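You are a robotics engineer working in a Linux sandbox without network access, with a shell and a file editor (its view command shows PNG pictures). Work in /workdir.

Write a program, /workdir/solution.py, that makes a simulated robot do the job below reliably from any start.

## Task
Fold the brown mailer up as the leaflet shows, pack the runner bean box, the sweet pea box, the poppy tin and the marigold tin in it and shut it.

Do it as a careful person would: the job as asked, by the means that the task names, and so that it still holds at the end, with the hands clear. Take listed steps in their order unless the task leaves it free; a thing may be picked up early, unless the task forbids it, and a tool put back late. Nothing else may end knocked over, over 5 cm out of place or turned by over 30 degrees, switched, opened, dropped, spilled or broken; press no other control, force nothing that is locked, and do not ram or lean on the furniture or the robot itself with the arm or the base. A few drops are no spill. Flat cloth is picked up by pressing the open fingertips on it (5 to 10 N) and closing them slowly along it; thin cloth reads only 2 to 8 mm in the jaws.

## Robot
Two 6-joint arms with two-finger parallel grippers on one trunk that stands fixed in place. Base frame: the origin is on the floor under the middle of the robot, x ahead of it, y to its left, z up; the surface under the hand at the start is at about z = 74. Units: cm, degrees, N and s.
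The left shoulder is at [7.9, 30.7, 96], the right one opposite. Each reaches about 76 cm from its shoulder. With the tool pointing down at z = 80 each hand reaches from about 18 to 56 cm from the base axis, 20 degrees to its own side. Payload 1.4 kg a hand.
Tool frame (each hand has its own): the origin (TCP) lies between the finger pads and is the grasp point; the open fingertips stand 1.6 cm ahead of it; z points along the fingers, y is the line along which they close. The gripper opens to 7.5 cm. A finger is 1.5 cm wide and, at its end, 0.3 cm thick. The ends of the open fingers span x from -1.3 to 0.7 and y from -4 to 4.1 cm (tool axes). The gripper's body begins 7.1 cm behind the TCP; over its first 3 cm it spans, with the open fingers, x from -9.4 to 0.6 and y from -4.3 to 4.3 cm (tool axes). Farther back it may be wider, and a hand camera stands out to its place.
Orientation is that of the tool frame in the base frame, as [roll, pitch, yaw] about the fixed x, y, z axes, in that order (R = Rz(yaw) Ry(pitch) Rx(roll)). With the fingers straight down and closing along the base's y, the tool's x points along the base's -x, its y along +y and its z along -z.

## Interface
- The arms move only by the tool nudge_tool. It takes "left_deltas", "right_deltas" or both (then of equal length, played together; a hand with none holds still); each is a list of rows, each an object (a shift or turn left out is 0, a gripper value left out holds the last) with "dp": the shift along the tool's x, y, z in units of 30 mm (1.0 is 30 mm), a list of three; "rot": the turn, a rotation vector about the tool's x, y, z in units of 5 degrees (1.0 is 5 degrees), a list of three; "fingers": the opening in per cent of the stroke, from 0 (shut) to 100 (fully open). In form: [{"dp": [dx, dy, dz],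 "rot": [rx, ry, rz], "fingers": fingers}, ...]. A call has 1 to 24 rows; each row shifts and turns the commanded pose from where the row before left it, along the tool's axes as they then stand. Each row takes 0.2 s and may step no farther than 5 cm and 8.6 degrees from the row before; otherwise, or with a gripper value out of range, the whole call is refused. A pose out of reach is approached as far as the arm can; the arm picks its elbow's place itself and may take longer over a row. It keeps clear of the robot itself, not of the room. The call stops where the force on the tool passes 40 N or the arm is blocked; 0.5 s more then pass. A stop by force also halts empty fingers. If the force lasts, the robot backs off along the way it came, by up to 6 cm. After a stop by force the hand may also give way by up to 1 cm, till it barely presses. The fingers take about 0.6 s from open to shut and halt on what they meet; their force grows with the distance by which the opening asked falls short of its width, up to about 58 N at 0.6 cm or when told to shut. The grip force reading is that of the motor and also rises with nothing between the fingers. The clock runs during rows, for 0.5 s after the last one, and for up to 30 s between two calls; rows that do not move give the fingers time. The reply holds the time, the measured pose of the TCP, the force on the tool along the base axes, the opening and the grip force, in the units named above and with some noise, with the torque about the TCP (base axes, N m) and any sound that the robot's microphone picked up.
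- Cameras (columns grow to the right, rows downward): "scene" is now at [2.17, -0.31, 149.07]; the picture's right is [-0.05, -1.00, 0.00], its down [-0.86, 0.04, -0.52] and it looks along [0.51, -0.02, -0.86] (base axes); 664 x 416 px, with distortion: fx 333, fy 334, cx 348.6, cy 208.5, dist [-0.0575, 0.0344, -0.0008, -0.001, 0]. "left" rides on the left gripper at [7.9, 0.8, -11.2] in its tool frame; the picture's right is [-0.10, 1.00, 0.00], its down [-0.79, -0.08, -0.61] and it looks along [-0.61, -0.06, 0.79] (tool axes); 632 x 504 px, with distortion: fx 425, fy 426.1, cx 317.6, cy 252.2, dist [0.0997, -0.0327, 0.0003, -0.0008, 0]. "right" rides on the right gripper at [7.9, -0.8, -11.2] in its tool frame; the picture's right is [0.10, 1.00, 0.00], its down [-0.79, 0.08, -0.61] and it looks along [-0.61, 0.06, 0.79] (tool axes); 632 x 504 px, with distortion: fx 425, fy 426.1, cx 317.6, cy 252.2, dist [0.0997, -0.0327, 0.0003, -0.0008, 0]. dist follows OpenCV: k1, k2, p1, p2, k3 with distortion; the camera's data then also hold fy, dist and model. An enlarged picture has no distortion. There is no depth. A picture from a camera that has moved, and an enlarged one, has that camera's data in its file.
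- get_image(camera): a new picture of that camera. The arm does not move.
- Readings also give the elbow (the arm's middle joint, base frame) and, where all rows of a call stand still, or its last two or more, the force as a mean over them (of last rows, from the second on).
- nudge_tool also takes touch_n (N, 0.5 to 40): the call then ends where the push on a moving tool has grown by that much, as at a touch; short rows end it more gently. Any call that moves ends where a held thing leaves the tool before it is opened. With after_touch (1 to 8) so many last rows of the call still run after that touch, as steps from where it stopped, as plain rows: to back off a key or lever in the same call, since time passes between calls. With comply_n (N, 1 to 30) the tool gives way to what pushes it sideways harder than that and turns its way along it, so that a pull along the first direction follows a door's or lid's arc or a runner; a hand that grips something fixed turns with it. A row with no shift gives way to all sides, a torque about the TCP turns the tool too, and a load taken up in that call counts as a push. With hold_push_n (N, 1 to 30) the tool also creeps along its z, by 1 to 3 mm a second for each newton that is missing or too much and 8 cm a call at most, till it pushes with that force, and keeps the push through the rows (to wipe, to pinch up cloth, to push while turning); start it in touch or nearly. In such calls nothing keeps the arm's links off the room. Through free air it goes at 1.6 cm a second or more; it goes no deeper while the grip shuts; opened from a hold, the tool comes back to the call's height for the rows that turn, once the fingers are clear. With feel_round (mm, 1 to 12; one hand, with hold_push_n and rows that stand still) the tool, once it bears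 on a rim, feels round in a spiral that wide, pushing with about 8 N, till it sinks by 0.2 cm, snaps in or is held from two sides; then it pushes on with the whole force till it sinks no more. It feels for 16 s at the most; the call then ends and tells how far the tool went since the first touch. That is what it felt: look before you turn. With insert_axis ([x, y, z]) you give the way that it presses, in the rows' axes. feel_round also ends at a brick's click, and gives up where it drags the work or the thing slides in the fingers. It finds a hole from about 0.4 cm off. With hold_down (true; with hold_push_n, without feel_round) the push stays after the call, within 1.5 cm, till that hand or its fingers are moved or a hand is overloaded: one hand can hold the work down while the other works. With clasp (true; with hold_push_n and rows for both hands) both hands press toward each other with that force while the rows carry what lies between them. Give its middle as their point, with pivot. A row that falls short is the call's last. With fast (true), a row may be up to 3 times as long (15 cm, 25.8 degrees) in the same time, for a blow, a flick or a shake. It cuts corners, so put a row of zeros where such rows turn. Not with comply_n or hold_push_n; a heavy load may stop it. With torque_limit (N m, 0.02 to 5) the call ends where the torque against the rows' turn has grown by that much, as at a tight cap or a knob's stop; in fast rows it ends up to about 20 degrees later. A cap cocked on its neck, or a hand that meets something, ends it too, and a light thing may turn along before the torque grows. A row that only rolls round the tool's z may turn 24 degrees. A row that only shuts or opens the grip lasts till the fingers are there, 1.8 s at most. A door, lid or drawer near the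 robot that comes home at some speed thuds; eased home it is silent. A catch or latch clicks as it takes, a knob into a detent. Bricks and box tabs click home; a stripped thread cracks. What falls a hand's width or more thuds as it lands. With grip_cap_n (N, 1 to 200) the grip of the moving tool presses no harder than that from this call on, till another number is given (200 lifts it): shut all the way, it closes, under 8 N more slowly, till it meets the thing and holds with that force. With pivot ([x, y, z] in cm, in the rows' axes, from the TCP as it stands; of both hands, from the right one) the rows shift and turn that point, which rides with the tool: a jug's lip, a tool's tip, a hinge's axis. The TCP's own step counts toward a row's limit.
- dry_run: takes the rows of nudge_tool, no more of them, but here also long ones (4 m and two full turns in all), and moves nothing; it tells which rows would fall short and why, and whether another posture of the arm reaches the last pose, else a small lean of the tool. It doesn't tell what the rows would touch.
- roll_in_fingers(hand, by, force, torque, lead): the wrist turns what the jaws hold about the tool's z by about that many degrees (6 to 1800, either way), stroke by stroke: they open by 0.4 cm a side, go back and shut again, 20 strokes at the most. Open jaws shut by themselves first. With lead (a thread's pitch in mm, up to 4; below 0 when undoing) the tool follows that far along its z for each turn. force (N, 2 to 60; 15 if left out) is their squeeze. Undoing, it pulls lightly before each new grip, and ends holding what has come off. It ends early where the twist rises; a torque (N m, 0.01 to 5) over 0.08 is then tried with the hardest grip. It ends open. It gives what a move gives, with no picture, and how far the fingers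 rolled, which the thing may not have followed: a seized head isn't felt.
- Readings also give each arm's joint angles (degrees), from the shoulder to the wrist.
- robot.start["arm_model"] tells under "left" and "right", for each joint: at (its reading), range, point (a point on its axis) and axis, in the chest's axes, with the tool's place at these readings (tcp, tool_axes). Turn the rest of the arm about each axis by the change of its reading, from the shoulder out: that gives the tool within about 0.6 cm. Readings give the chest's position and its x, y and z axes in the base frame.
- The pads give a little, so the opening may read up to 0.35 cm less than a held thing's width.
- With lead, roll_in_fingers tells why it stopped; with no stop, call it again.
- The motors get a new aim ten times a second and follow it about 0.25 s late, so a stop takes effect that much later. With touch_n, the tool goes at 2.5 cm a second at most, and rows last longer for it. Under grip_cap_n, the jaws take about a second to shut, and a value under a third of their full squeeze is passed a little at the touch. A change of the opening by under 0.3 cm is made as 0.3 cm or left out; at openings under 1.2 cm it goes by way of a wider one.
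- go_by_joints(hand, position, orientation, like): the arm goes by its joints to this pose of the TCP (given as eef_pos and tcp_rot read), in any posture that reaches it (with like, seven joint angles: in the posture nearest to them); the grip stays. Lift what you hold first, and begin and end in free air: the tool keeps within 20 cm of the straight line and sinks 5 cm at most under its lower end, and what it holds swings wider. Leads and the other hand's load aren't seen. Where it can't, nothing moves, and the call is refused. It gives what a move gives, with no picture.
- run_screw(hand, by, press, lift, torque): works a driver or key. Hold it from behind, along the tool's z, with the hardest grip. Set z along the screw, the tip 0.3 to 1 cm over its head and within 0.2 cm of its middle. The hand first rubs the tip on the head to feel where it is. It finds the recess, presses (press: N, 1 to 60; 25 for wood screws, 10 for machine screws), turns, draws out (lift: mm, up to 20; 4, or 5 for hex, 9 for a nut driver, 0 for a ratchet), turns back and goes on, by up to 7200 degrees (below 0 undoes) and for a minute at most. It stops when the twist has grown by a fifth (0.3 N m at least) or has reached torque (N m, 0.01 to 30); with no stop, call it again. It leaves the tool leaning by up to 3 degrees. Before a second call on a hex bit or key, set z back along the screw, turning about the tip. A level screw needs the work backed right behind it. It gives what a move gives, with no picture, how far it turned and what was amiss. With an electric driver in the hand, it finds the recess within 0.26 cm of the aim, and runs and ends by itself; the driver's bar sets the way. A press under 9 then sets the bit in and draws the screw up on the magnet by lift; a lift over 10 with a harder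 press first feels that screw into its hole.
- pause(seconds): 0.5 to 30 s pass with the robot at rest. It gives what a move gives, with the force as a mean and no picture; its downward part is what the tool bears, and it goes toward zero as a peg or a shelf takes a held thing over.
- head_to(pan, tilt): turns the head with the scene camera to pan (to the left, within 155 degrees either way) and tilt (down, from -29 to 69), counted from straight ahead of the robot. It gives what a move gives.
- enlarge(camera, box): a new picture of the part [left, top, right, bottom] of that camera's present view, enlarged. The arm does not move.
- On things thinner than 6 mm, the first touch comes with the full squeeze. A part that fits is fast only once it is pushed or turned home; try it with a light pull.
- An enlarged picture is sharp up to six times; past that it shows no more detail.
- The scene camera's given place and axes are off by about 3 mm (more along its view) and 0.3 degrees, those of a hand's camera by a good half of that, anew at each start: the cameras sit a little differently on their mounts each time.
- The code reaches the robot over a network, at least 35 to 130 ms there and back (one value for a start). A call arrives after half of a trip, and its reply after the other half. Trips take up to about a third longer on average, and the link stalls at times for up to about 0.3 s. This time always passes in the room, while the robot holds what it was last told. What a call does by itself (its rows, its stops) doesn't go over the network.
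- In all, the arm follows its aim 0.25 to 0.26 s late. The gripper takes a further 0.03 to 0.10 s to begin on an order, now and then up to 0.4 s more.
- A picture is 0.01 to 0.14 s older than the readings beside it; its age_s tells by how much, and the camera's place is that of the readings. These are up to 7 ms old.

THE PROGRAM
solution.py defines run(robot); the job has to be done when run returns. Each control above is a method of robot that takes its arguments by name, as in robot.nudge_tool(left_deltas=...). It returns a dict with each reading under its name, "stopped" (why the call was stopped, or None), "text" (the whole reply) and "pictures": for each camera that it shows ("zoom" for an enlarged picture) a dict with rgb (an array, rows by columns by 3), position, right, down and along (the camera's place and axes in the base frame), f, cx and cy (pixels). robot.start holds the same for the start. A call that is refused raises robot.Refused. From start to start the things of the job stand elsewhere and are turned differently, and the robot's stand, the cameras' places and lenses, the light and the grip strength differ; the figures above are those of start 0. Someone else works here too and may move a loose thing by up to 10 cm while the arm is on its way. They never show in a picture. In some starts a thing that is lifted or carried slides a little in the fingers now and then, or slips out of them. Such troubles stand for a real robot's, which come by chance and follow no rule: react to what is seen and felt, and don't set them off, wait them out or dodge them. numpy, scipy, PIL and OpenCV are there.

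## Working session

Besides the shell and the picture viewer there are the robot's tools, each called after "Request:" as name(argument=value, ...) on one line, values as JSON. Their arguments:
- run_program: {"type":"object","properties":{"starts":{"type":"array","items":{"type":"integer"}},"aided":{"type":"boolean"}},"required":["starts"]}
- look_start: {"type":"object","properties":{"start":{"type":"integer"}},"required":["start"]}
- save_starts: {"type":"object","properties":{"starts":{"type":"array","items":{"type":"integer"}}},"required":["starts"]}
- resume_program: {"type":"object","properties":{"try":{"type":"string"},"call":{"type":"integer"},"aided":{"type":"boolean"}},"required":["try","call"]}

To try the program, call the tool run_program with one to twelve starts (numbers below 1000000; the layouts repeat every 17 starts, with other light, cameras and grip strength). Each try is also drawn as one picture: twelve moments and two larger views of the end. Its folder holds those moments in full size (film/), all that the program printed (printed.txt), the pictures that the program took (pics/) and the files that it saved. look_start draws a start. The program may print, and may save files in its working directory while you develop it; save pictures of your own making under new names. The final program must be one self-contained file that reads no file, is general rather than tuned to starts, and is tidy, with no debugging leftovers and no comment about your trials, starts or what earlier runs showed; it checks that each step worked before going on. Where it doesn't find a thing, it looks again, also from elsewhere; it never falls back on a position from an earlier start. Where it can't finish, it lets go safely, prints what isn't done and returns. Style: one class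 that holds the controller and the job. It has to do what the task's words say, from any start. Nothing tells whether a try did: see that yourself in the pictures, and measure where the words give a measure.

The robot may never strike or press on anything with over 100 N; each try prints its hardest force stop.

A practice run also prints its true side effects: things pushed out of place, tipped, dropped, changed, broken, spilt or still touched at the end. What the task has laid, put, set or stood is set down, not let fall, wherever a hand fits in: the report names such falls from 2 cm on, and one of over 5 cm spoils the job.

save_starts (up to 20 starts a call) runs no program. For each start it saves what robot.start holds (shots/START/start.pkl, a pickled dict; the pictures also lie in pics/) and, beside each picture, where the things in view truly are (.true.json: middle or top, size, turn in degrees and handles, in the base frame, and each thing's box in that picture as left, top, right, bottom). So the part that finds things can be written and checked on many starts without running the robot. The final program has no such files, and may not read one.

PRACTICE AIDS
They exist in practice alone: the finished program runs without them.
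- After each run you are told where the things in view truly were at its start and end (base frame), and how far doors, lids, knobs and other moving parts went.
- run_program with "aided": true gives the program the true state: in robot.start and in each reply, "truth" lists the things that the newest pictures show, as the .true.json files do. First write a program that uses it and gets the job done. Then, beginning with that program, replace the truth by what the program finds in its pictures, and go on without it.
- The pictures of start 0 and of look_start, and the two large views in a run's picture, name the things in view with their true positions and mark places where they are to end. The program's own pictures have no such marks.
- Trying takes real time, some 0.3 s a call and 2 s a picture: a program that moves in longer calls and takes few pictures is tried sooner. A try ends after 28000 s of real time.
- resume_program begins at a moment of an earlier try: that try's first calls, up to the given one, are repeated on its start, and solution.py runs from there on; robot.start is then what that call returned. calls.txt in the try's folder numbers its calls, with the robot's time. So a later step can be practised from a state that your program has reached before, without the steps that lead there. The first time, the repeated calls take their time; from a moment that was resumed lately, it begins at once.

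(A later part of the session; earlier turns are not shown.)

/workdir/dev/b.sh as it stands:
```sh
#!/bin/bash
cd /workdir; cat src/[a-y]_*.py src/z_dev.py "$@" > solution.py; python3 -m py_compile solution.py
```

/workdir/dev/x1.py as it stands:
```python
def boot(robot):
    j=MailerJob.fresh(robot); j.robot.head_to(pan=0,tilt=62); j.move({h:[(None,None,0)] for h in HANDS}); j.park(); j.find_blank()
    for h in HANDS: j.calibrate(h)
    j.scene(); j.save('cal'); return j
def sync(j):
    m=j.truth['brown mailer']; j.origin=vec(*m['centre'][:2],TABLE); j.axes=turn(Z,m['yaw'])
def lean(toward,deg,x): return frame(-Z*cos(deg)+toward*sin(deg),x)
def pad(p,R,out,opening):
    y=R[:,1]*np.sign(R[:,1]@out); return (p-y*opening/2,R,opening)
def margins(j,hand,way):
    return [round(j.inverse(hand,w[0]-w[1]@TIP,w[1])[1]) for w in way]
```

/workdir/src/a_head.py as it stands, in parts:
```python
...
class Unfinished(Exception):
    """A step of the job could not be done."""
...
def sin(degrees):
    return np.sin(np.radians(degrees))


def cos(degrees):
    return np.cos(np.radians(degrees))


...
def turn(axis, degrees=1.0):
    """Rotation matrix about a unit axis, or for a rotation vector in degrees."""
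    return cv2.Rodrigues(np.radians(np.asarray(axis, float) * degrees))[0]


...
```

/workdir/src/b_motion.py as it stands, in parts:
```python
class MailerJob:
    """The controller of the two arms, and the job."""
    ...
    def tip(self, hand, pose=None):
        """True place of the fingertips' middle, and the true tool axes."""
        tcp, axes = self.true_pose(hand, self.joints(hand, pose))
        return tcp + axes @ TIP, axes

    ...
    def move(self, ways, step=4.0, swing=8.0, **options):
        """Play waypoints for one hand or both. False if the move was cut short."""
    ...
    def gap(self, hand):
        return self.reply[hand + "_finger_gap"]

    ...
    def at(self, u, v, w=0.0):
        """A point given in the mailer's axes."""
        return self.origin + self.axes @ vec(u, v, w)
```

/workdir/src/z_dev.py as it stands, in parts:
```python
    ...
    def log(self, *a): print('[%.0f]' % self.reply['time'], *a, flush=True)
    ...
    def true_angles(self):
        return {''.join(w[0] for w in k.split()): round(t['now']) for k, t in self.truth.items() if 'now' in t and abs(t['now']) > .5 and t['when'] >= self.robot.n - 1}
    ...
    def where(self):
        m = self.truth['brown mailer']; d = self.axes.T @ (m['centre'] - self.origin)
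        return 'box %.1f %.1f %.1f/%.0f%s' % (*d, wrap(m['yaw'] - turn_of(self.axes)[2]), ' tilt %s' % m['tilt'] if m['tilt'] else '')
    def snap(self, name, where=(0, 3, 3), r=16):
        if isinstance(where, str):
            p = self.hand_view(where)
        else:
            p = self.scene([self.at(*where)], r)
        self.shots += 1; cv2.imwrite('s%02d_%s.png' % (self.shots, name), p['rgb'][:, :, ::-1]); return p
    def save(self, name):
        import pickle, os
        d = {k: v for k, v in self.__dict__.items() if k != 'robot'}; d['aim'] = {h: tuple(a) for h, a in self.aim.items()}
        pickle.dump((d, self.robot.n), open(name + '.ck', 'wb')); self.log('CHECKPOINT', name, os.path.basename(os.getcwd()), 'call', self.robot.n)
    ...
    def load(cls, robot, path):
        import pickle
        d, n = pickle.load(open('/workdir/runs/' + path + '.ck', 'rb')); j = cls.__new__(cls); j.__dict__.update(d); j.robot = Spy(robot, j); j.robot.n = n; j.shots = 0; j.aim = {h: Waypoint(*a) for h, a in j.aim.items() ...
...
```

View /workdir/start0/pics/000_scene.png

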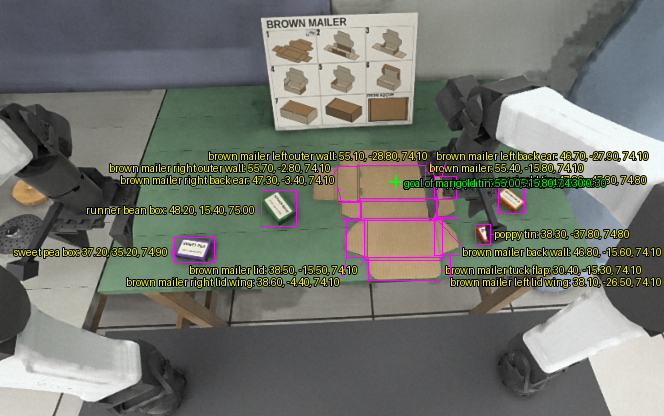

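View /workdir/pics/leaf.png

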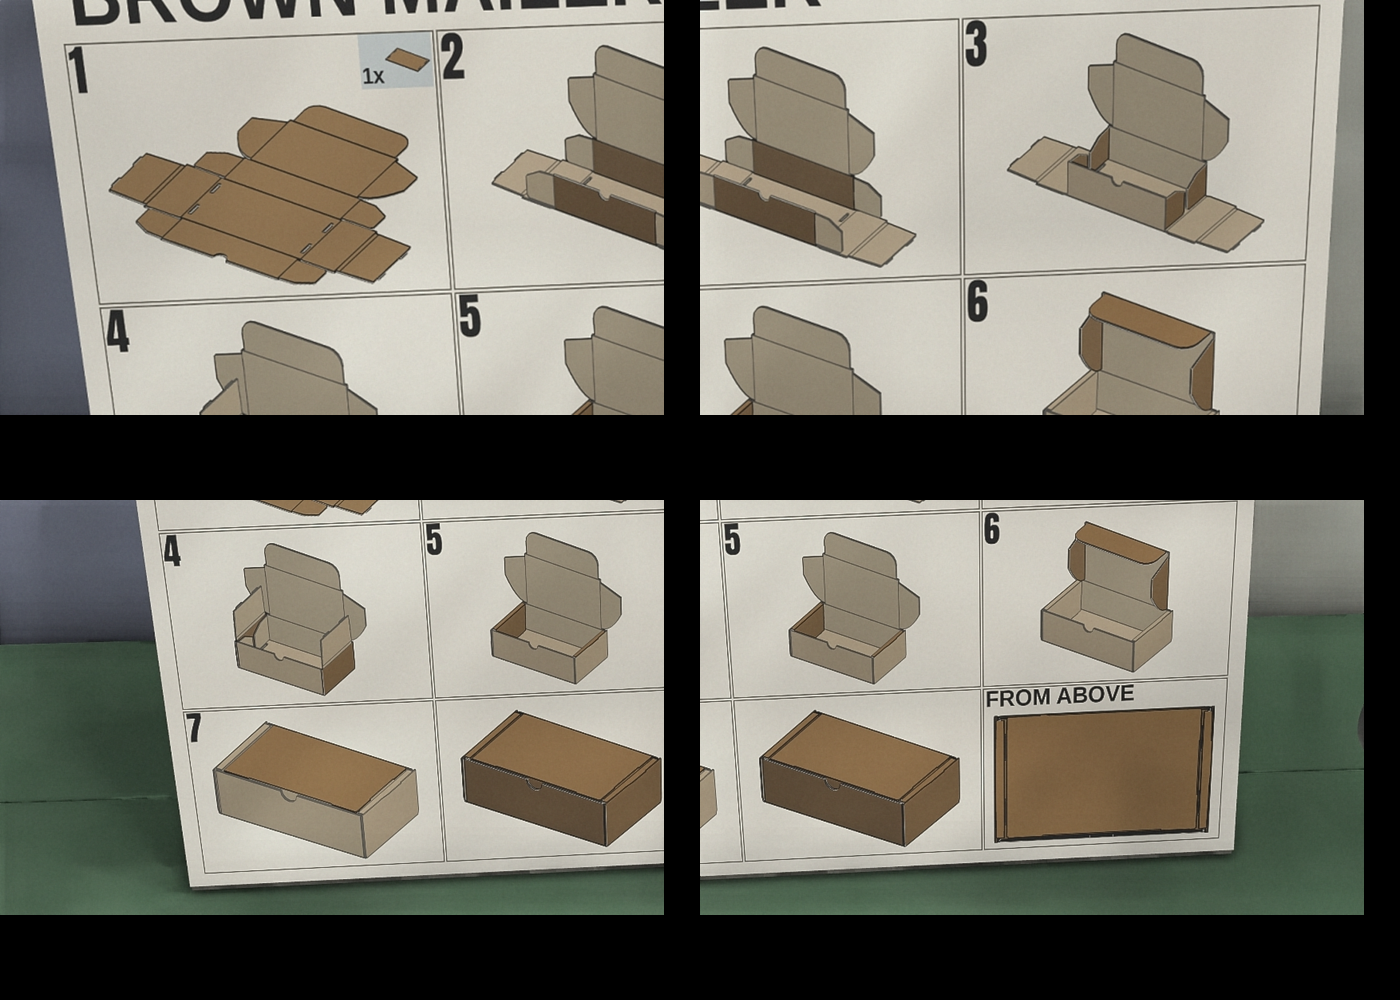

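View /workdir/pics/top.png

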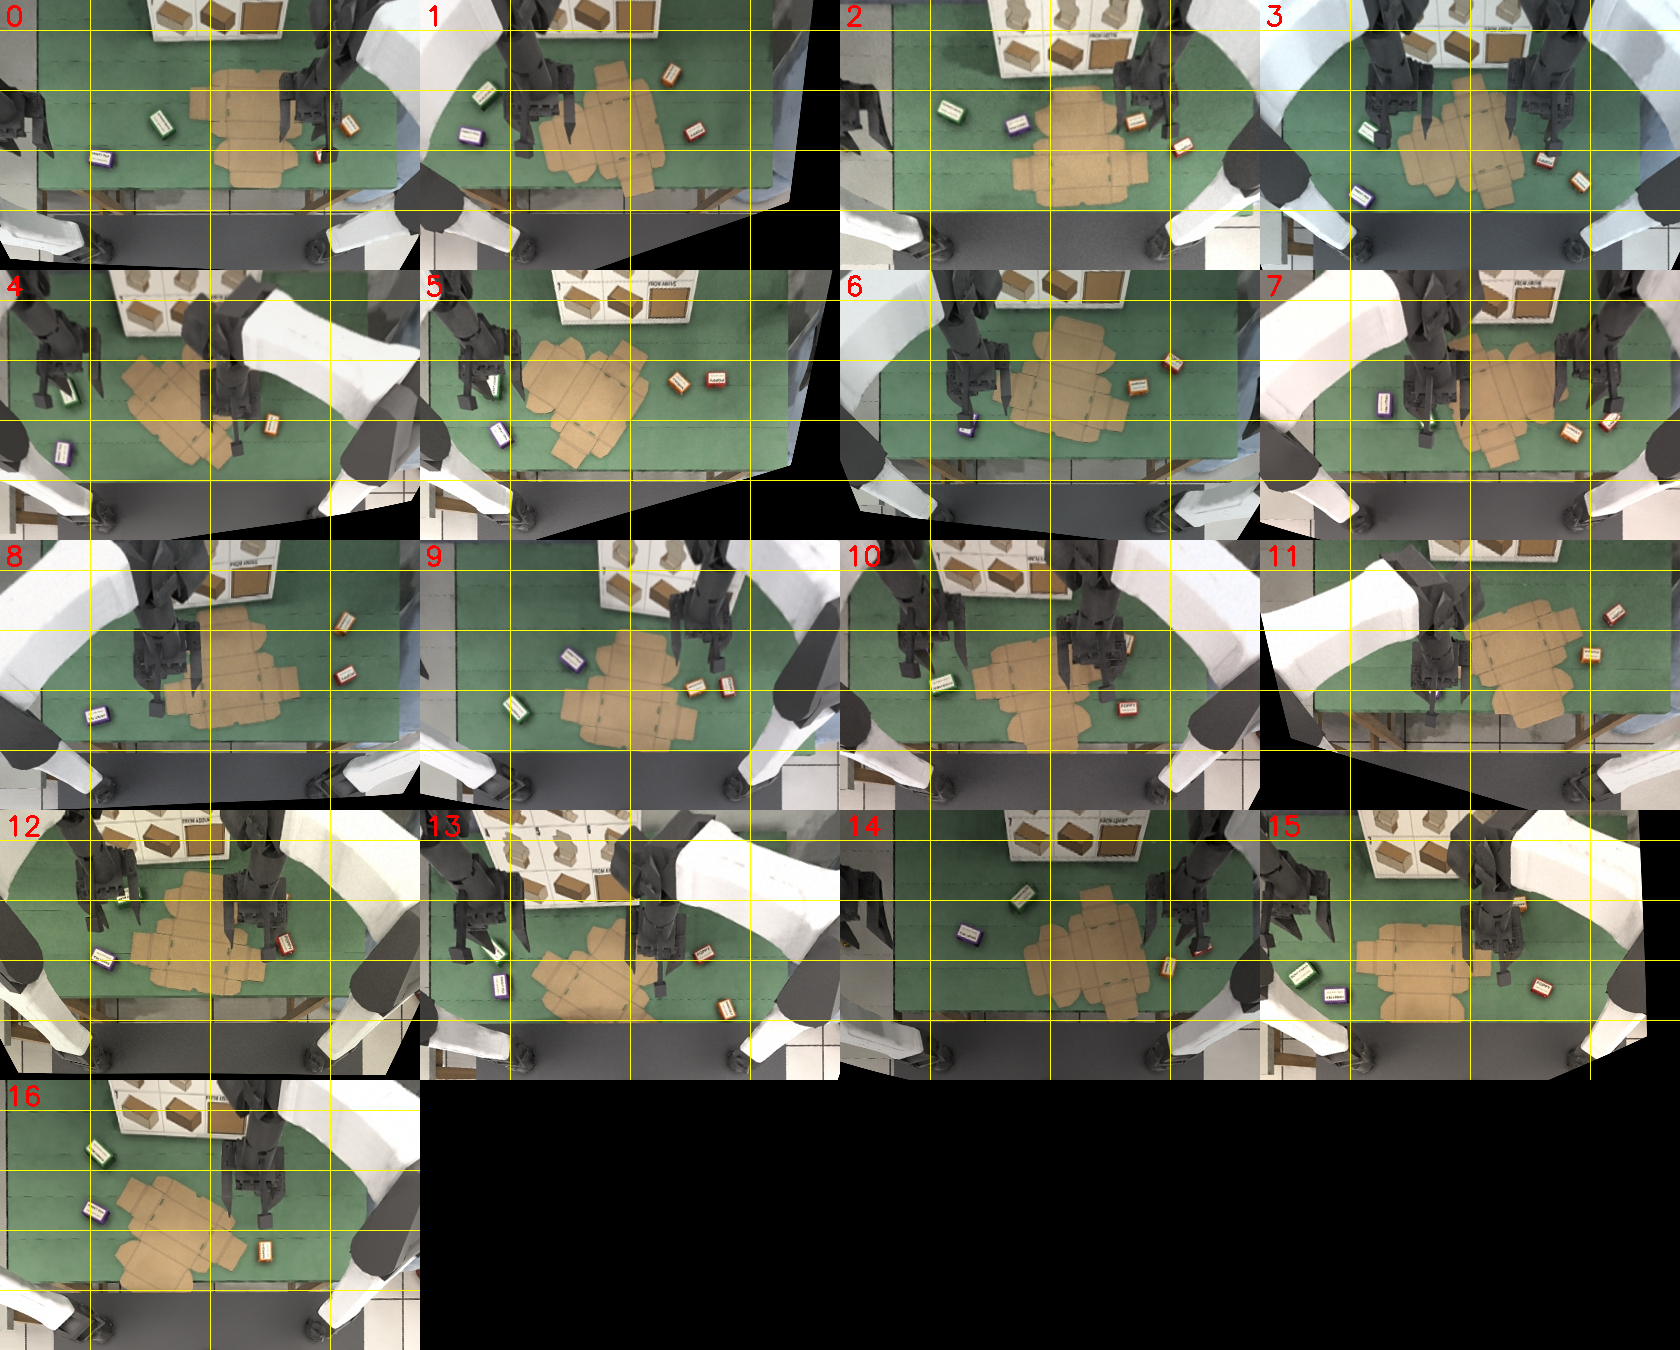

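View /workdir/pics/blank.png

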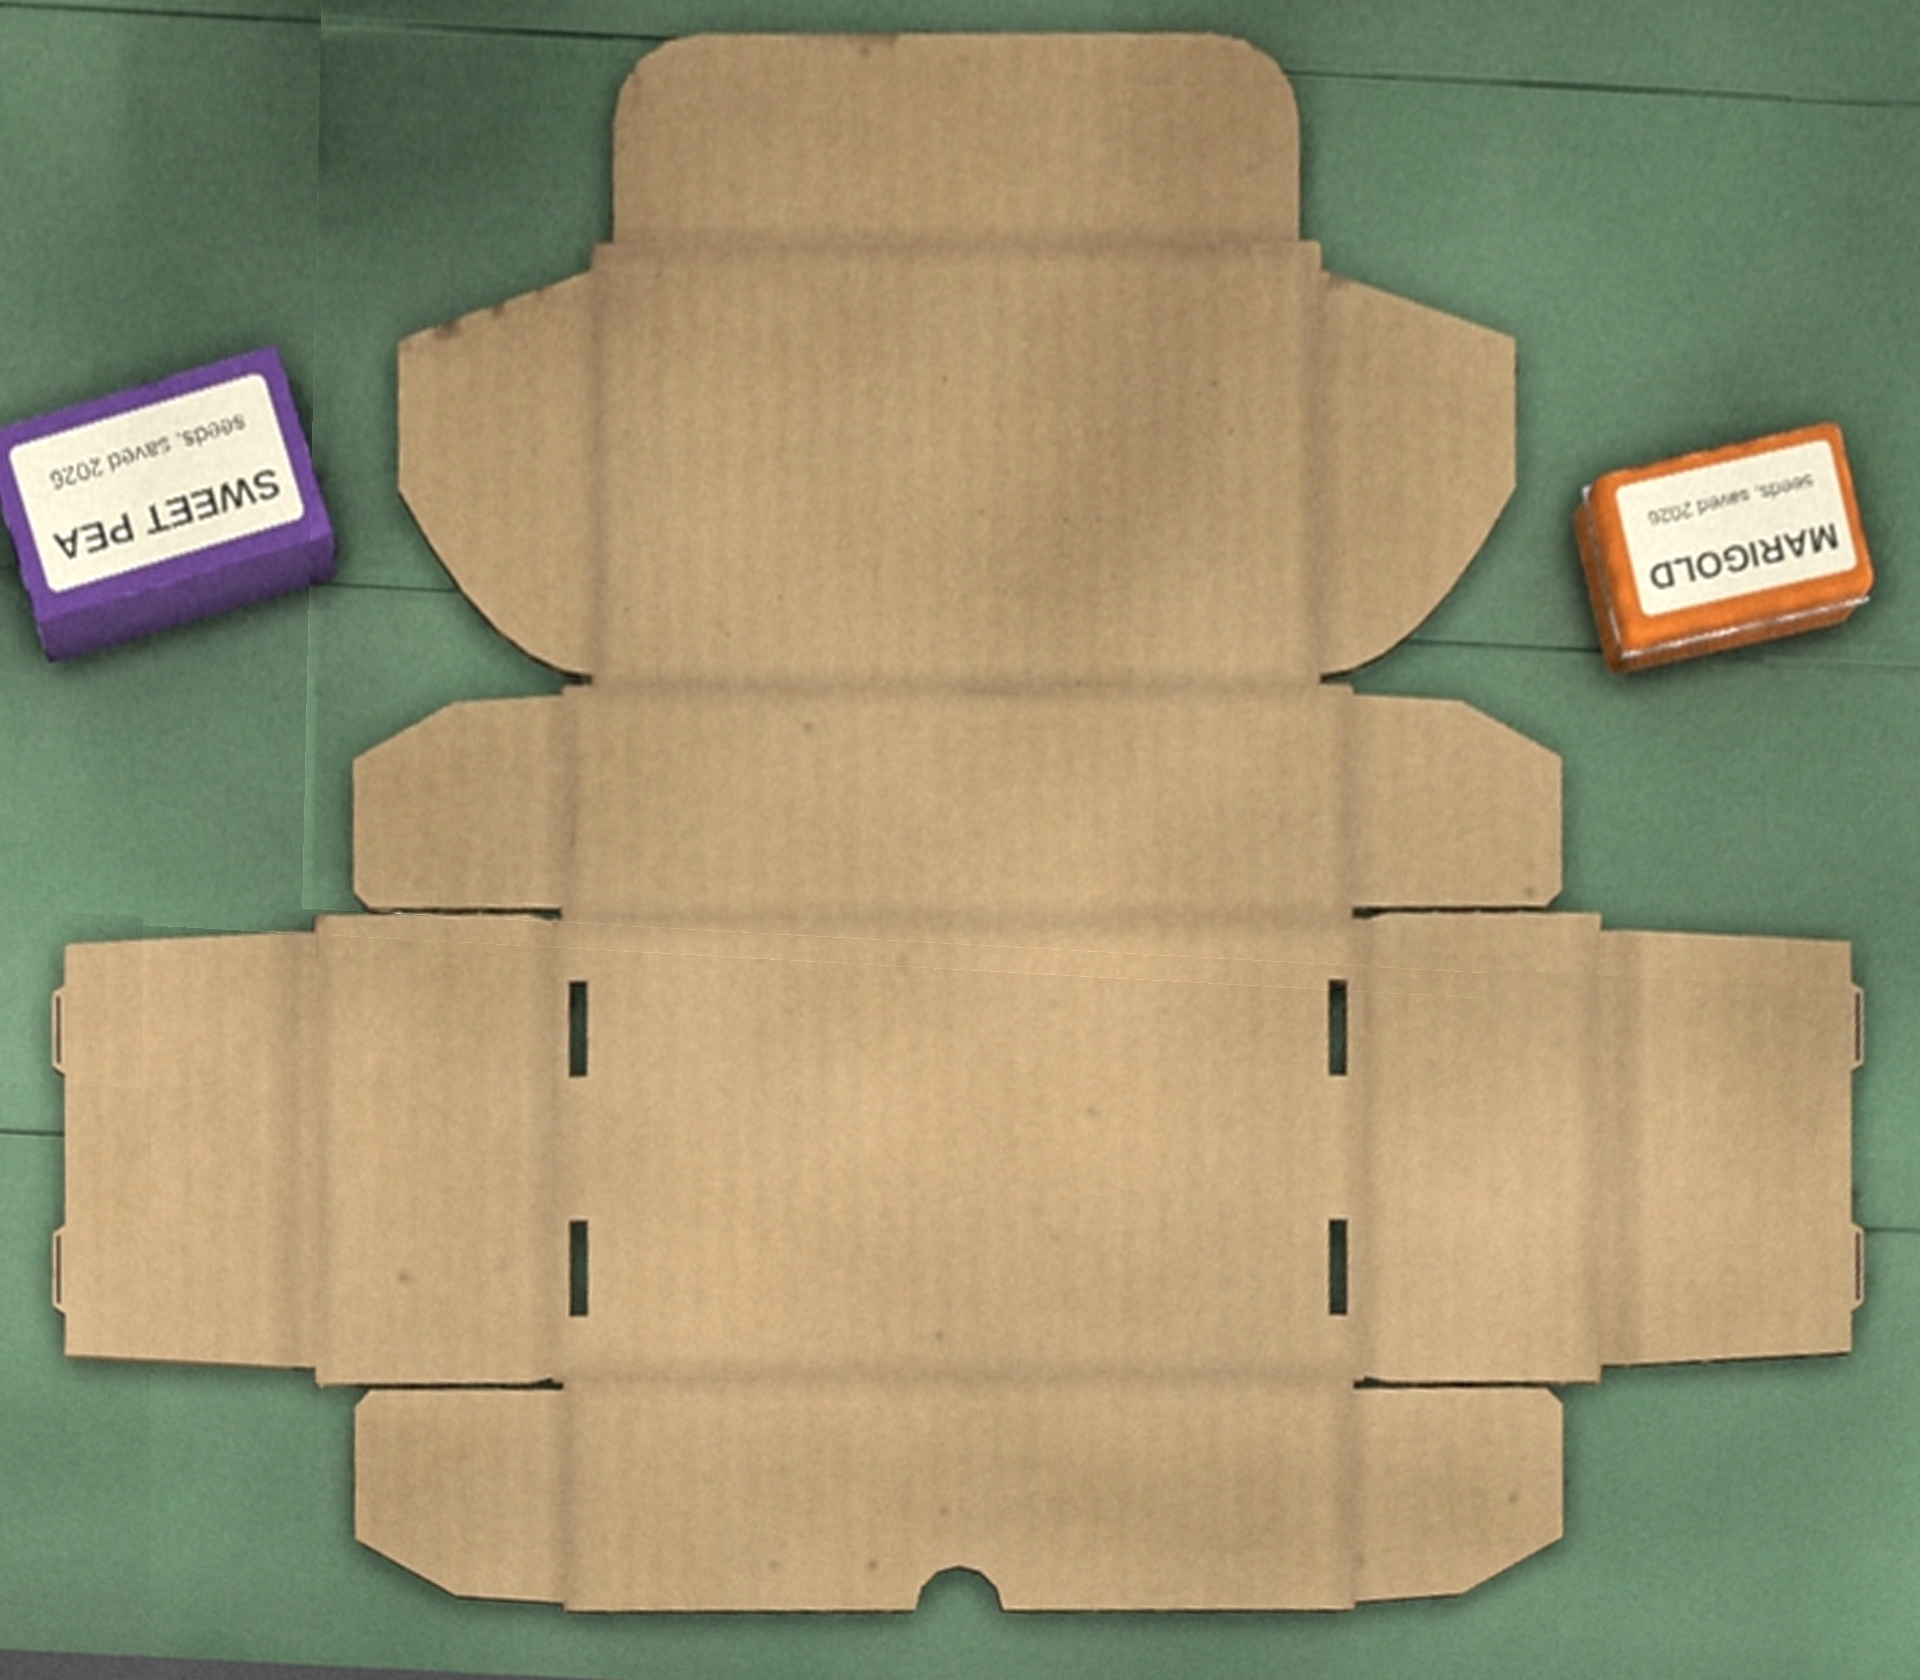

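```bash
cd /workdir && cat runs/023_start3/printed.txt; tail -22 runs/023_start3/solution.py; tail -8 runs/024_start3/calls.txt | cut -c1-200; grep -n "row 12" -r runs/024_start3/*.txt | cut -c1-600
```

```text
[69] 14 2 0 7:(-10.8 0.9) F(-14 -2) 10:(-10.8 1.1) F(-14 -2) 13:(-10.7 1.4) F(-13 -3) 15:(-10.7 1.5) F(-12 -2) 17:(-10.6 1.7) F(-12 -1) box 0.0 0.0 0.1/0
[71]   off 1.7
[78] 18 2 0 8:(-9.7 0.9) F(-15 -2) 10:(-9.7 1.0) F(-16 -0) 11:(-9.6 1.0) F(-16 -0) 12:(-9.6 1.2) F(-14 -1) 14:(-9.6 1.3) F(-16 -1) box 0.1 0.9 0.1/-3
[80]   off 2.2
[88] 14 -2 0 10:(-10.8 1.2) F(-14 -2) 13:(-10.7 1.4) F(-14 -1) 16:(-10.6 1.7) F(-14 -1) 18:(-10.6 1.8) F(-16 -1) 20:(-10.6 2.0) F(-10 -1) box 0.0 0.0 0.1/0
[89]   off 3.8
[97] 14 2 20 16:(-10.8 1.3) F(-13 -2) 18:(-10.7 1.5) F(-14 -2) 20:(-10.7 1.7) F(-15 -1) 22:(-10.6 1.9) F(-13 -1) 26:(-10.5 2.3) F(-13 0) box 0.0 0.0 0.1/0
def margins(j,hand,way):
    return [round(j.inverse(hand,w[0]-w[1]@TIP,w[1])[1]) for w in way]
def run(robot):
    j=MailerJob.load(robot,'022_start3/held')
    U,V=j.axes[:,0],j.axes[:,1]
    j.move({'left':[(None,None,0,-20*Z-4*V)]})
    for N,tilt,yaw in ((14,2,0),(18,2,0),(14,-2,0),(14,2,20)):
        sync(j);U,V=j.axes[:,0],j.axes[:,1]
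        R=turn(Z,yaw)@lean(V,tilt,-U); H=j.at(-4,-5.65,0)
        def P(a,r,o=7.5,R=R,dw=0,F=0,down=0):
            d=-V*cos(a)+Z*sin(a); return pad(H+r*d+dw*Z,R,-V,o)+(-F*d-down*Z,)
        j.move({'right':[P(0,7,dw=6),P(0,6.8,dw=1.5),P(0,6.6,down=3)]})
        j.move({'right':[P(0,5.8,F=N,down=4)]},step=1); out=[]
        for a in (10,17,24,31,40):
            j.move({'right':[P(a,5.8,F=N,down=-4)]},step=2)
            p=j.axes.T@(j.tip('right')[0]-(j.aim['right'].tip-(H+5.8*(-V*cos(a)+Z*sin(a))))-j.origin)
            out.append('%d:(%.1f %.1f) F(%.0f %.0f)'%(j.true_angles().get('fw',0),*p[1:],*(j.axes.T@j.reply['right_ft_force'])[1:]))
            if p[1]>-9.5 and j.true_angles().get('fw',0)<10: break
        j.log(N,tilt,yaw,*out,j.where())
        if j.true_angles().get('fw',0)>25: break
        j.move({'right':[P(40,7),P(0,7,dw=6)]}); j.log('  off',j.truth['front wall']['now'])
    j.snap('f',(0,0,3),12)
53 78.6 s nudge_tool
54 79.6 s nudge_tool
55 80.6 s nudge_tool
56 83.5 s nudge_tool
57 88.1 s nudge_tool
58 92.0 s nudge_tool
59 97.4 s nudge_tool
60 101.4 s nudge_tool
runs/024_start3/printed.txt:1:[63] !! ['stopped in row 12 (right hand): the force on the tool passed its limit at 40 N (the readings are from after th']
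```

View /workdir/runs/024_start3/film/02_59s.png

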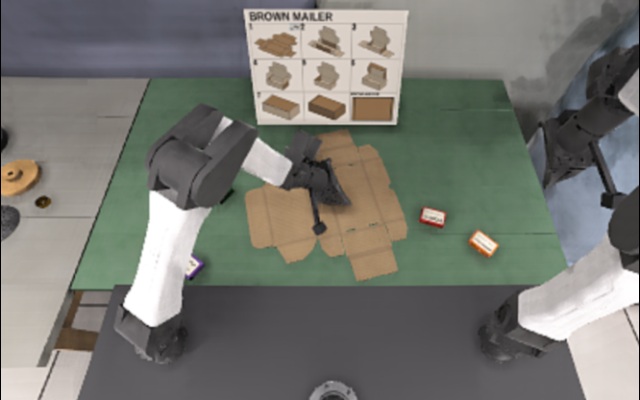

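```bash
cd /workdir && cat > dev/e12.py <<'EOF'
def run(robot):
    j=MailerJob.load(robot,'022_start3/held')
    U,V=j.axes[:,0],j.axes[:,1]
    def go(w,**k):
        if not j.move(w,**k): raise Unfinished('stopped')
    go({'left':[(None,None,0,-20*Z-5*V)]})
    R=turn(Z,10)@lean(V,4,-U); H=j.at(-4,-5.65,0.15)
    def A(a,r,Fn=0,Fr=0,o=5,dw=0,R=R):
        d=-V*cos(a)+Z*sin(a); n=V*sin(a)+Z*cos(a)
        return pad(H+r*d-.15*n+dw*Z,R,-V,o)+(Fn*n-Fr*d,)
    def st(tag,R=R):
        p=j.axes.T@(j.tip('right')[0]-R[:,1]*np.sign(R[:,1]@V)*j.gap('right')/2-H)
        j.log(tag,j.true_angles(),'(%.1f %.1f) F(%.0f %.0f)'%(-p[1],p[2],*(j.axes.T@j.reply['right_ft_force'])[1:]),j.where())
    go({'right':[A(0,7,dw=6),A(0,6.8,dw=1.5),A(0,6.6,-3)]})
    go({'right':[A(0,5.8,-4,14)]},step=1); st('push')
    for a,Fn,Fr in ((10,5,14),(22,7,14),(35,8,11),(50,8,7),(70,8,4),(85,7,2)):
        go({'right':[A(a,5.7,Fn,Fr)]},step=1); st(a)
        if a>30 and j.true_angles().get('fw',0)<12: return
    go({'right':[A(80,5.5),A(50,5.5),A(20,6.5)]},step=1.5); st('rest')
    j.snap('f',(0,0,3),12)
    j.save('fw')
EOF
dev/b.sh dev/x1.py dev/e12.py
```

```text
(no output)
```

Request:
resume_program(try="022_start3", call=42, aided=true)

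```text
start 3: the program ran to its end; ended at 68 s after 6 calls; force stops 0; side effects: seed mailer is still touched; picture: runs/025_start3/film.png
truly, at the start (base frame, cm): brown mailer middle [42.8, -4.8, 74.1], turned 15.0 degrees; runner bean box middle [44.5, 31.6, 75.0], turned -125.0 degrees; brown mailer inside top [42.7, -4.4, 74.3], turned 15.0 degrees; sweet pea box middle [24.1, 35.1, 74.9], turned -125.0 degrees; poppy tin middle [36.2, -25.3, 74.8], turned 72.0 degrees; marigold tin middle [29.0, -36.9, 74.8], turned 46.0 degrees; brown mailer left lid wing middle [27.8, 8.9, 74.1], turned to 0.0 degrees (shut 90.0, open 0.0); brown mailer lid middle [38.5, 11.6, 74.1], turned to -0.0 degrees (shut 90.0, open 0.0); brown mailer tuck flap middle [36.5, 19.4, 74.1], turned to -0.0 degrees (shut 90.0, open 0.0); brown mailer left front ear middle [33.1, -16.0, 74.1], turned to -0.0 degrees (shut 90.0, open 0.0); brown mailer left wall top middle [27.1, -8.9, 74.1], turned to 0.0 degrees (shut 90.0, open 0.0); brown mailer left outer wall middle [30.2, -8.1, 74.1], turned to -0.0 degrees (shut 90.0, open 0.0); brown mailer left inner wall middle [24.0, -9.7, 74.1], turned to 0.0 degrees (shut 90.0, open 0.0); brown mailer left back ear middle [28.8, 0.2, 74.1], turned to 0.0 degrees (shut 90.0, open 0.0); brown mailer back wall middle [40.6, 3.5, 74.1], turned to -0.0 degrees (shut 90.0, open 0.0); brown mailer right lid wing middle [49.2, 14.5, 74.1], turned to 0.0 degrees (shut 90.0, open 0.0)
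truly, at the end (base frame, cm): brown mailer middle [42.8, -4.8, 74.1], turned 15.0 degrees; runner bean box middle [44.5, 31.6, 75.0], turned -125.0 degrees; brown mailer inside top [42.7, -4.4, 74.3], turned 15.0 degrees; sweet pea box middle [24.1, 35.1, 74.9], turned -125.0 degrees; poppy tin middle [36.2, -25.3, 74.8], turned 72.0 degrees; marigold tin middle [29.0, -36.9, 74.8], turned 46.0 degrees; brown mailer back wall middle [40.6, 3.5, 74.1], turned to 0.0 degrees (shut 90.0, open 0.0); brown mailer left outer wall middle [30.2, -8.1, 74.1], turned to 0.0 degrees (shut 90.0, open 0.0); brown mailer front wall middle [45.0, -13.0, 74.2], turned to 0.8 degrees (shut 90.0, open 0.0); brown mailer left back ear middle [28.8, 0.2, 74.2], turned to 0.0 degrees (shut 90.0, open 0.0); brown mailer left front ear middle [33.1, -16.0, 74.2], turned to 0.0 degrees (shut 90.0, open 0.0); brown mailer left wall top middle [27.1, -8.9, 74.2], turned to -0.0 degrees (shut 90.0, open 0.0); brown mailer lid middle [38.5, 11.6, 74.1], turned to -0.0 degrees (shut 90.0, open 0.0); brown mailer right outer wall middle [55.4, -1.5, 74.1], turned to 0.0 degrees (shut 90.0, open 0.0); brown mailer left inner wall middle [24.0, -9.7, 74.2], turned to -0.0 degrees (shut 90.0, open 0.0); brown mailer right back ear middle [52.5, 6.4, 74.2], turned to 0.0 degrees (shut 90.0, open 0.0)
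truly, parts that move: brown mailer left lid wing turns from 90 (shut) to 0 (open) degrees: 0 at the start, 0 to 0 on the way, 0 at the end; brown mailer lid turns from 90 (shut) to 0 (open) degrees: -0 at the start, -0 to -0 on the way, -0 at the end; brown mailer tuck flap turns from 90 (shut) to 0 (open) degrees: -0 at the start, -0 to -0 on the way, -0 at the end; brown mailer left front ear turns from 90 (shut) to 0 (open) degrees: -0 at the start, -0 to -0 on the way, 0 at the end; brown mailer left wall top turns from 90 (shut) to 0 (open) degrees: 0 at the start, 0 to 0 on the way, -0 at the end; brown mailer left outer wall turns from 90 (shut) to 0 (open) degrees: -0 at the start, -0 to -0 on the way, 0 at the end; brown mailer left inner wall turns from 90 (shut) to 0 (open) degrees: 0 at the start, 0 to 0 on the way, -0 at the end; brown mailer left back ear turns from 90 (shut) to 0 (open) degrees: 0 at the start, 0 to 0 on the way, 0 at the end
[64] push {} (5.3 -0.0) F(-15 4) box 0.1 -0.0 0.1/0
[66] 10 {'fw': 10} (5.2 1.0) F(-16 -1) box 0.1 -0.0 0.1/0
[66] 22 {'fw': 1} (-3.3 3.3) F(1 -1) box 0.1 -0.0 0.1/0
[68] 35 {'fw': 1} (-3.4 4.2) F(-1 0) box 0.1 -0.0 0.1/0
```

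```bash
cd /workdir
cat >> dev/x1.py <<'EOF'
def mk(j):
    def go(w,**k):
        if not j.move(w,**k): raise Unfinished('stopped')
    return go
def uvw(j,h): return j.axes.T@(j.tip(h)[0]-j.origin)
def st(j,tag,*hands):
    j.log(tag,str(j.true_angles()).replace("'",''),*['%s(%.1f %.1f %.1f) F(%.0f %.0f %.0f)'%(h[0],*uvw(j,h),*(j.axes.T@j.reply[h+'_ft_force'])) for h in hands],j.where())
def arc(H,D,a,r,R=None,o=None,Fn=0,Fr=0,off=0,up=Z):
    d=D*cos(a)+up*sin(a); n=-D*sin(a)+up*cos(a)
    return (H+r*d-off*n,R,o,Fn*n-Fr*d)
EOF
cat > dev/e13.py <<'EOF'
def run(robot):
    j=MailerJob.load(robot,'018_start3/cal'); go=mk(j)
    U,V=j.axes[:,0],j.axes[:,1]; L,F='left','right'
    RL=lean(-V,50,-U); RF=lean(V,50,-U); RS=lean(V,8,-U)
    H=j.at(-3.5,5.65,0)
    def S(a,r,Fn=0,Fr=0,dw=0):
        p,_,_,f=arc(H,-V,a,r,Fn=Fn,Fr=Fr); return pad(p+dw*Z,RS,-V,7.5)+(f,)
    go({L:[(j.at(-3,7.5,8),RL,0),(j.at(-3,7.5,1.5),RL),(j.at(-3,7.5,.5),RL,0,-12*Z)],F:[S(0,18.5,dw=8),S(0,18.3,dw=1.5),S(0,18,-3)]})
    go({F:[S(0,17.1,-3,7)]},step=1); st(j,'push',F)
    go({F:[S(a,17.1,2.5,7) for a in (5,12,22,32)]},step=1.5); st(j,'up',F)
    go({F:[S(20,17.1,0,5),S(15,17.1,0,0),S(13,20)]},step=1.5); st(j,'rest',F)
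    go({F:[(j.at(-3,-15,3),RF,0),(j.at(-3,-13,1),RF),(j.at(-3,-9.5,.7),RF)]}); st(j,'under',F)
    go({L:[(j.at(-3,7.5,.5),RL),(j.at(-3,6,3.5),RL),(j.at(-3,1,3.5),RL),(j.at(-3,1,.5),RL,0,-14*Z)]},step=2); st(j,'held',F,L)
    Hf=j.at(-3,-5.65,.15)
    for a in (30,60,95):
        go({F:[arc(Hf,-V,a-15,4.5,Fn=5,off=.4),arc(Hf,-V,a,4.5,Fn=6,off=.4)]},step=1.5); st(j,a,F)
    go({F:[arc(Hf,-V,60,5),arc(Hf,-V,20,7)]}); st(j,'rest',F)
    j.snap('f',(0,3,3),16)
    j.save('fw')
EOF
dev/b.sh dev/x1.py dev/e13.py
```

```text
(no output)
```

Request:
resume_program(try="018_start3", call=40, aided=true)

```text
start 3: the program ran to its end; ended at 73 s after 11 calls; force stops 0; side effects: seed mailer is still touched; picture: runs/026_start3/film.png
truly, at the start (base frame, cm): brown mailer middle [42.8, -4.8, 74.1], turned 15.0 degrees; runner bean box middle [44.5, 31.6, 75.0], turned -125.0 degrees; brown mailer inside top [42.7, -4.4, 74.3], turned 15.0 degrees; sweet pea box middle [24.1, 35.1, 74.9], turned -125.0 degrees; poppy tin middle [36.2, -25.3, 74.8], turned 72.0 degrees; marigold tin middle [29.0, -36.9, 74.8], turned 46.0 degrees; brown mailer left lid wing middle [27.8, 8.9, 74.1], turned to 0.0 degrees (shut 90.0, open 0.0); brown mailer lid middle [38.5, 11.6, 74.1], turned to -0.0 degrees (shut 90.0, open 0.0); brown mailer tuck flap middle [36.5, 19.4, 74.1], turned to -0.0 degrees (shut 90.0, open 0.0); brown mailer left front ear middle [33.1, -16.0, 74.1], turned to -0.0 degrees (shut 90.0, open 0.0); brown mailer left wall top middle [27.1, -8.9, 74.1], turned to 0.0 degrees (shut 90.0, open 0.0); brown mailer left outer wall middle [30.2, -8.1, 74.1], turned to -0.0 degrees (shut 90.0, open 0.0); brown mailer left inner wall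 middle [24.0, -9.7, 74.1], turned to 0.0 degrees (shut 90.0, open 0.0); brown mailer left back ear middle [28.8, 0.2, 74.1], turned to 0.0 degrees (shut 90.0, open 0.0); brown mailer back wall middle [40.6, 3.5, 74.1], turned to -0.0 degrees (shut 90.0, open 0.0); brown mailer right lid wing middle [49.2, 14.5, 74.1], turned to 0.0 degrees (shut 90.0, open 0.0)
truly, at the end (base frame, cm): brown mailer middle [42.7, -4.4, 74.1], turned 14.0 degrees; runner bean box middle [44.5, 31.6, 75.0], turned -125.0 degrees; brown mailer inside top [42.6, -4.0, 74.3], turned 14.0 degrees; sweet pea box middle [24.1, 35.1, 74.9], turned -125.0 degrees; poppy tin middle [36.2, -25.3, 74.8], turned 72.0 degrees; marigold tin middle [29.0, -36.9, 74.8], turned 46.0 degrees; brown mailer front wall middle [44.7, -12.0, 76.0], turned to 40.7 degrees (shut 90.0, open 0.0); brown mailer back wall middle [40.6, 3.9, 74.4], turned to 5.8 degrees (shut 90.0, open 0.0); brown mailer left outer wall middle [30.1, -7.6, 74.2], turned to 0.9 degrees (shut 90.0, open 0.0); brown mailer left back ear middle [28.8, 0.7, 74.4], turned to 0.1 degrees (shut 90.0, open 0.0); brown mailer left front ear middle [32.8, -14.9, 76.0], turned to -0.0 degrees (shut 90.0, open 0.0); brown mailer left wall top middle [27.0, -8.4, 74.2], turned to -0.0 degrees (shut 90.0, open 0.0); brown mailer lid middle [38.5, 12.0, 75.3], turned to -0.0 degrees (shut 90.0, open 0.0); brown mailer left inner wall middle [23.9, -9.2, 74.3], turned to -0.0 degrees (shut 90.0, open 0.0); brown mailer left lid wing middle [27.7, 9.3, 75.3], turned to 0.1 degrees (shut 90.0, open 0.0); brown mailer right front ear middle [56.5, -8.8, 76.0], turned to -0.0 degrees (shut 90.0, open 0.0)
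truly, parts that move: brown mailer left lid wing turns from 90 (shut) to 0 (open) degrees: 0 at the start, 0 to 0.1 on the way, 0.1 at the end; brown mailer lid turns from 90 (shut) to 0 (open) degrees: -0 at the start, -0 to 0.3 on the way, -0 at the end; brown mailer tuck flap turns from 90 (shut) to 0 (open) degrees: -0 at the start, -0 to -0 on the way, -0 at the end; brown mailer left front ear turns from 90 (shut) to 0 (open) degrees: -0 at the start, -0 to -0 on the way, -0 at the end; brown mailer left wall top turns from 90 (shut) to 0 (open) degrees: 0 at the start, 0 to 0 on the way, -0 at the end; brown mailer left outer wall turns from 90 (shut) to 0 (open) degrees: -0 at the start, -0 to 1.8 on the way, 0.9 at the end; brown mailer left inner wall turns from 90 (shut) to 0 (open) degrees: 0 at the start, 0 to 0 on the way, -0 at the end; brown mailer left back ear turns from 90 (shut) to 0 (open) degrees: 0 at the start, 0 to 0.1 on the way, 0.1 at the end
[58] push {} r(-3.6 -7.4 0.7) F(-1 -7 2) box 0.1 -0.0 0.2/0
[60] up {low: 2, bw: 27, fw: 7} r(-3.6 -5.1 9.2) F(-0 -7 0) box 0.1 0.7 2.8/0 tilt 28
[63] rest {low: 1, bw: 6, fw: 1} r(-3.4 -10.1 5.1) F(-2 0 1) box 0.1 -0.0 0.7/0 tilt 6
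[65] under {low: 1, bw: 6, fw: 1} r(-3.0 -10.1 0.2) F(4 -5 -2) box 0.1 0.1 0.7/0 tilt 6
[68] held {low: 1, bw: 6, fw: 15} r(-3.1 -9.8 0.2) F(1 -1 -1) l(-3.7 2.0 0.1) F(-0 5 19) box 0.1 0.4 0.2/-1 tilt 1
[70] 30 {low: 1, bw: 6, fw: 37} r(-3.1 -8.7 2.4) F(5 -3 -7) box 0.1 0.4 0.2/-1 tilt 1
[71] 60 {low: 1, bw: 6, fw: 54} r(-3.1 -7.6 3.5) F(2 -5 -5) box 0.1 0.4 0.2/-1 tilt 1
[72] 95 {low: 1, bw: 6, fw: 86} r(-3.1 -5.6 4.0) F(4 -7 -2) box 0.1 0.4 0.1/-1
[73] rest {low: 1, bw: 6, fw: 41} r(-3.2 -12.1 2.4) F(-6 3 1) box 0.1 0.4 0.1/-1
[73] CHECKPOINT fw 026_start3 call 51
```

```bash
cd /workdir && cat > dev/e14.py <<'EOF'
def run(robot):
    j=MailerJob.load(robot,'026_start3/fw'); go=mk(j); sync(j)
    U,V=j.axes[:,0],j.axes[:,1]; L,F='left','right'
    RL=lean(-V,50,-U); RF=lean(V,50,-U)
    go({L:[(j.at(-3,1,.5),RL),(j.at(-3,2,7),RL),(j.at(-3,20,9),RL),(j.at(-3,30,6),RL)],F:[(j.at(-3,-13,3),RF),(j.at(-3,-13,8),RF),(j.at(-3,-8,8),RF),(j.at(-3,0,4),RF)]})
    go({L:[(j.at(-3,30,1.5),RL),(j.at(-3,29,.9),RL)],F:[(j.at(-3,0,1.5),RF),(j.at(-3,0,.5),RF,0,-12*Z)]}); st(j,'held',L,F)
    H=j.at(-3,5.65,.15)
    go({L:[(j.at(-3,25,.9),RL),arc(H,V,12,19,Fn=2)]},step=2); st(j,'under',L)
    for a,r in ((30,17),(60,14),(90,12),(110,11),(125,10.5)):
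        go({L:[arc(H,V,a,r,Fn=3,off=.4)]},step=2); st(j,a,L)
    j.snap('b',(0,3,6),18)
    go({F:[(j.at(-3,0,.5),RF),(j.at(-3,-6,5),RF),(j.at(-3,-14,7),RF),(j.at(-3,-25,8),RF)]}); st(j,'left',L)
    for a in (140,155,168):
        go({L:[arc(H,V,a,10.5,Fn=3,off=.4)]},step=2); st(j,a,L)
    go({L:[arc(H,V,a,10.5) for a in (150,120,90,60,45)]},step=3); st(j,'rest',L)
    j.snap('b',(0,3,6),18)
    j.save('bw')
EOF
dev/b.sh dev/x1.py dev/e14.py
```

```text
(no output)
```

Request:
resume_program(try="026_start3", call=51, aided=true)

```text
start 3: the program crashed; ended at 90 s after 10 calls; force stops 0; side effects: seed mailer lid is still touched; picture: runs/027_start3/film.png
truly, at the start (base frame, cm): brown mailer middle [42.8, -4.8, 74.1], turned 15.0 degrees; runner bean box middle [44.5, 31.6, 75.0], turned -125.0 degrees; brown mailer inside top [42.7, -4.4, 74.3], turned 15.0 degrees; sweet pea box middle [24.1, 35.1, 74.9], turned -125.0 degrees; poppy tin middle [36.2, -25.3, 74.8], turned 72.0 degrees; marigold tin middle [29.0, -36.9, 74.8], turned 46.0 degrees; brown mailer left lid wing middle [27.8, 8.9, 74.1], turned to 0.0 degrees (shut 90.0, open 0.0); brown mailer lid middle [38.5, 11.6, 74.1], turned to -0.0 degrees (shut 90.0, open 0.0); brown mailer tuck flap middle [36.5, 19.4, 74.1], turned to -0.0 degrees (shut 90.0, open 0.0); brown mailer left front ear middle [33.1, -16.0, 74.1], turned to -0.0 degrees (shut 90.0, open 0.0); brown mailer left wall top middle [27.1, -8.9, 74.1], turned to 0.0 degrees (shut 90.0, open 0.0); brown mailer left outer wall middle [30.2, -8.1, 74.1], turned to -0.0 degrees (shut 90.0, open 0.0); brown mailer left inner wall middle [24.0, -9.7, 74.1], turned to 0.0 degrees (shut 90.0, open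 0.0); brown mailer left back ear middle [28.8, 0.2, 74.1], turned to 0.0 degrees (shut 90.0, open 0.0); brown mailer back wall middle [40.6, 3.5, 74.1], turned to -0.0 degrees (shut 90.0, open 0.0); brown mailer right lid wing middle [49.2, 14.5, 74.1], turned to 0.0 degrees (shut 90.0, open 0.0)
truly, at the end (base frame, cm): brown mailer middle [42.9, -4.8, 74.1], turned 14.0 degrees; runner bean box middle [44.5, 31.6, 75.0], turned -125.0 degrees; brown mailer inside top [42.8, -4.4, 74.3], turned 14.0 degrees; sweet pea box middle [24.1, 35.1, 74.9], turned -125.0 degrees; poppy tin middle [36.2, -25.3, 74.8], turned 72.0 degrees; marigold tin middle [29.0, -36.9, 74.8], turned 46.0 degrees; brown mailer lid middle [42.9, -5.0, 83.5], turned to 23.5 degrees (shut 90.0, open 0.0); brown mailer left lid wing middle [32.2, -7.8, 83.6], turned to 0.1 degrees (shut 90.0, open 0.0); brown mailer back wall middle [41.7, -0.3, 76.9], turned to 110.5 degrees (shut 90.0, open 0.0); brown mailer tuck flap middle [44.3, -10.4, 89.3], turned to 0.3 degrees (shut 90.0, open 0.0); brown mailer left back ear middle [29.9, -3.3, 76.7], turned to 0.1 degrees (shut 90.0, open 0.0); brown mailer front wall middle [44.9, -12.6, 75.7], turned to 32.9 degrees (shut 90.0, open 0.0); brown mailer left outer wall middle [30.3, -8.0, 74.2], turned to 0.5 degrees (shut 90.0, open 0.0); brown mailer right lid wing middle [53.7, -2.3, 83.6], turned to 0.0 degrees (shut 90.0, open 0.0); brown mailer left front ear middle [33.0, -15.6, 75.7], turned to -0.0 degrees (shut 90.0, open 0.0); brown mailer left wall top middle [27.2, -8.8, 74.2], turned to -0.0 degrees (shut 90.0, open 0.0)
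truly, parts that move: brown mailer left lid wing turns from 90 (shut) to 0 (open) degrees: 0 at the start, 0 to 0.1 on the way, 0.1 at the end; brown mailer lid turns from 90 (shut) to 0 (open) degrees: -0 at the start, -0 to 32.7 on the way, 23.5 at the end; brown mailer tuck flap turns from 90 (shut) to 0 (open) degrees: -0 at the start, -0 to 3.7 on the way, 0.3 at the end; brown mailer left front ear turns from 90 (shut) to 0 (open) degrees: -0 at the start, -0 to -0 on the way, -0 at the end; brown mailer left wall top turns from 90 (shut) to 0 (open) degrees: 0 at the start, 0 to 0 on the way, -0 at the end; brown mailer left outer wall turns from 90 (shut) to 0 (open) degrees: -0 at the start, -0 to 1.8 on the way, 0.5 at the end; brown mailer left inner wall turns from 90 (shut) to 0 (open) degrees: 0 at the start, 0 to 0 on the way, -0 at the end; brown mailer left back ear turns from 90 (shut) to 0 (open) degrees: 0 at the start, 0 to 0.1 on the way, 0.1 at the end
[79] held {low: 1, bw: 6, fw: 33, row: 1} l(-3.0 29.3 0.8) F(2 2 -1) r(-3.3 -0.5 0.1) F(-3 -1 14) box 0.0 0.0 0.1/0
[80] under {l: 4, tf: 1, low: 1, bw: 15, fw: 33} l(-3.0 24.3 4.2) F(2 3 -2) box 0.0 -0.2 0.1/0
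[81] 30 {l: 13, tf: 4, low: 1, bw: 26, fw: 33} l(-3.0 20.3 9.3) F(1 3 -1) box 0.0 -0.2 0.1/0
[83] 60 {l: 33, low: 1, bw: 40, fw: 33} l(-3.2 12.6 12.6) F(1 2 -1) box 0.0 -0.3 0.1/0
[84] 90 {l: 29, low: 1, bw: 73, fw: 33} l(-3.0 5.9 12.7) F(-1 3 1) box 0.0 -0.3 0.1/0
[86] 110 {l: 26, low: 1, bw: 94, fw: 33} l(-3.2 2.3 11.1) F(-0 3 2) box 0.0 -0.3 0.1/0
[87] 125 {l: 26, low: 1, bw: 110, fw: 33} l(-3.2 -0.4 9.7) F(-2 2 3) box 0.0 -0.3 0.1/0
[90] !! ['right hand out of reach, approached as far as the arm can: row 11 (row 11: joint 4 at its end (1 is at the sho']
Traceback (most recent call last):
  File "solution.py", line 616, in run
    go({F:[(j.at(-3,0,.5),RF),(j.at(-3,-6,5),RF),(j.at(-3,-14,7),RF),(j.at(-3,-25,8),RF)]}); st(j,'left',L)
    ~~^^^^^^^^^^^^^^^^^^^^^^^^^^^^^^^^^^^^^^^^^^^^^^^^^^^^^^^^^^^^^^^^^^^^^^^^^^^^^^^^^^^^^
  File "solution.py", line 597, in go
    if not j.move(w,**k): raise Unfinished('stopped')
                          ^^^^^^^^^^^^^^^^^^^^^^^^^^^
<run_path>.Unfinished: stopped
```

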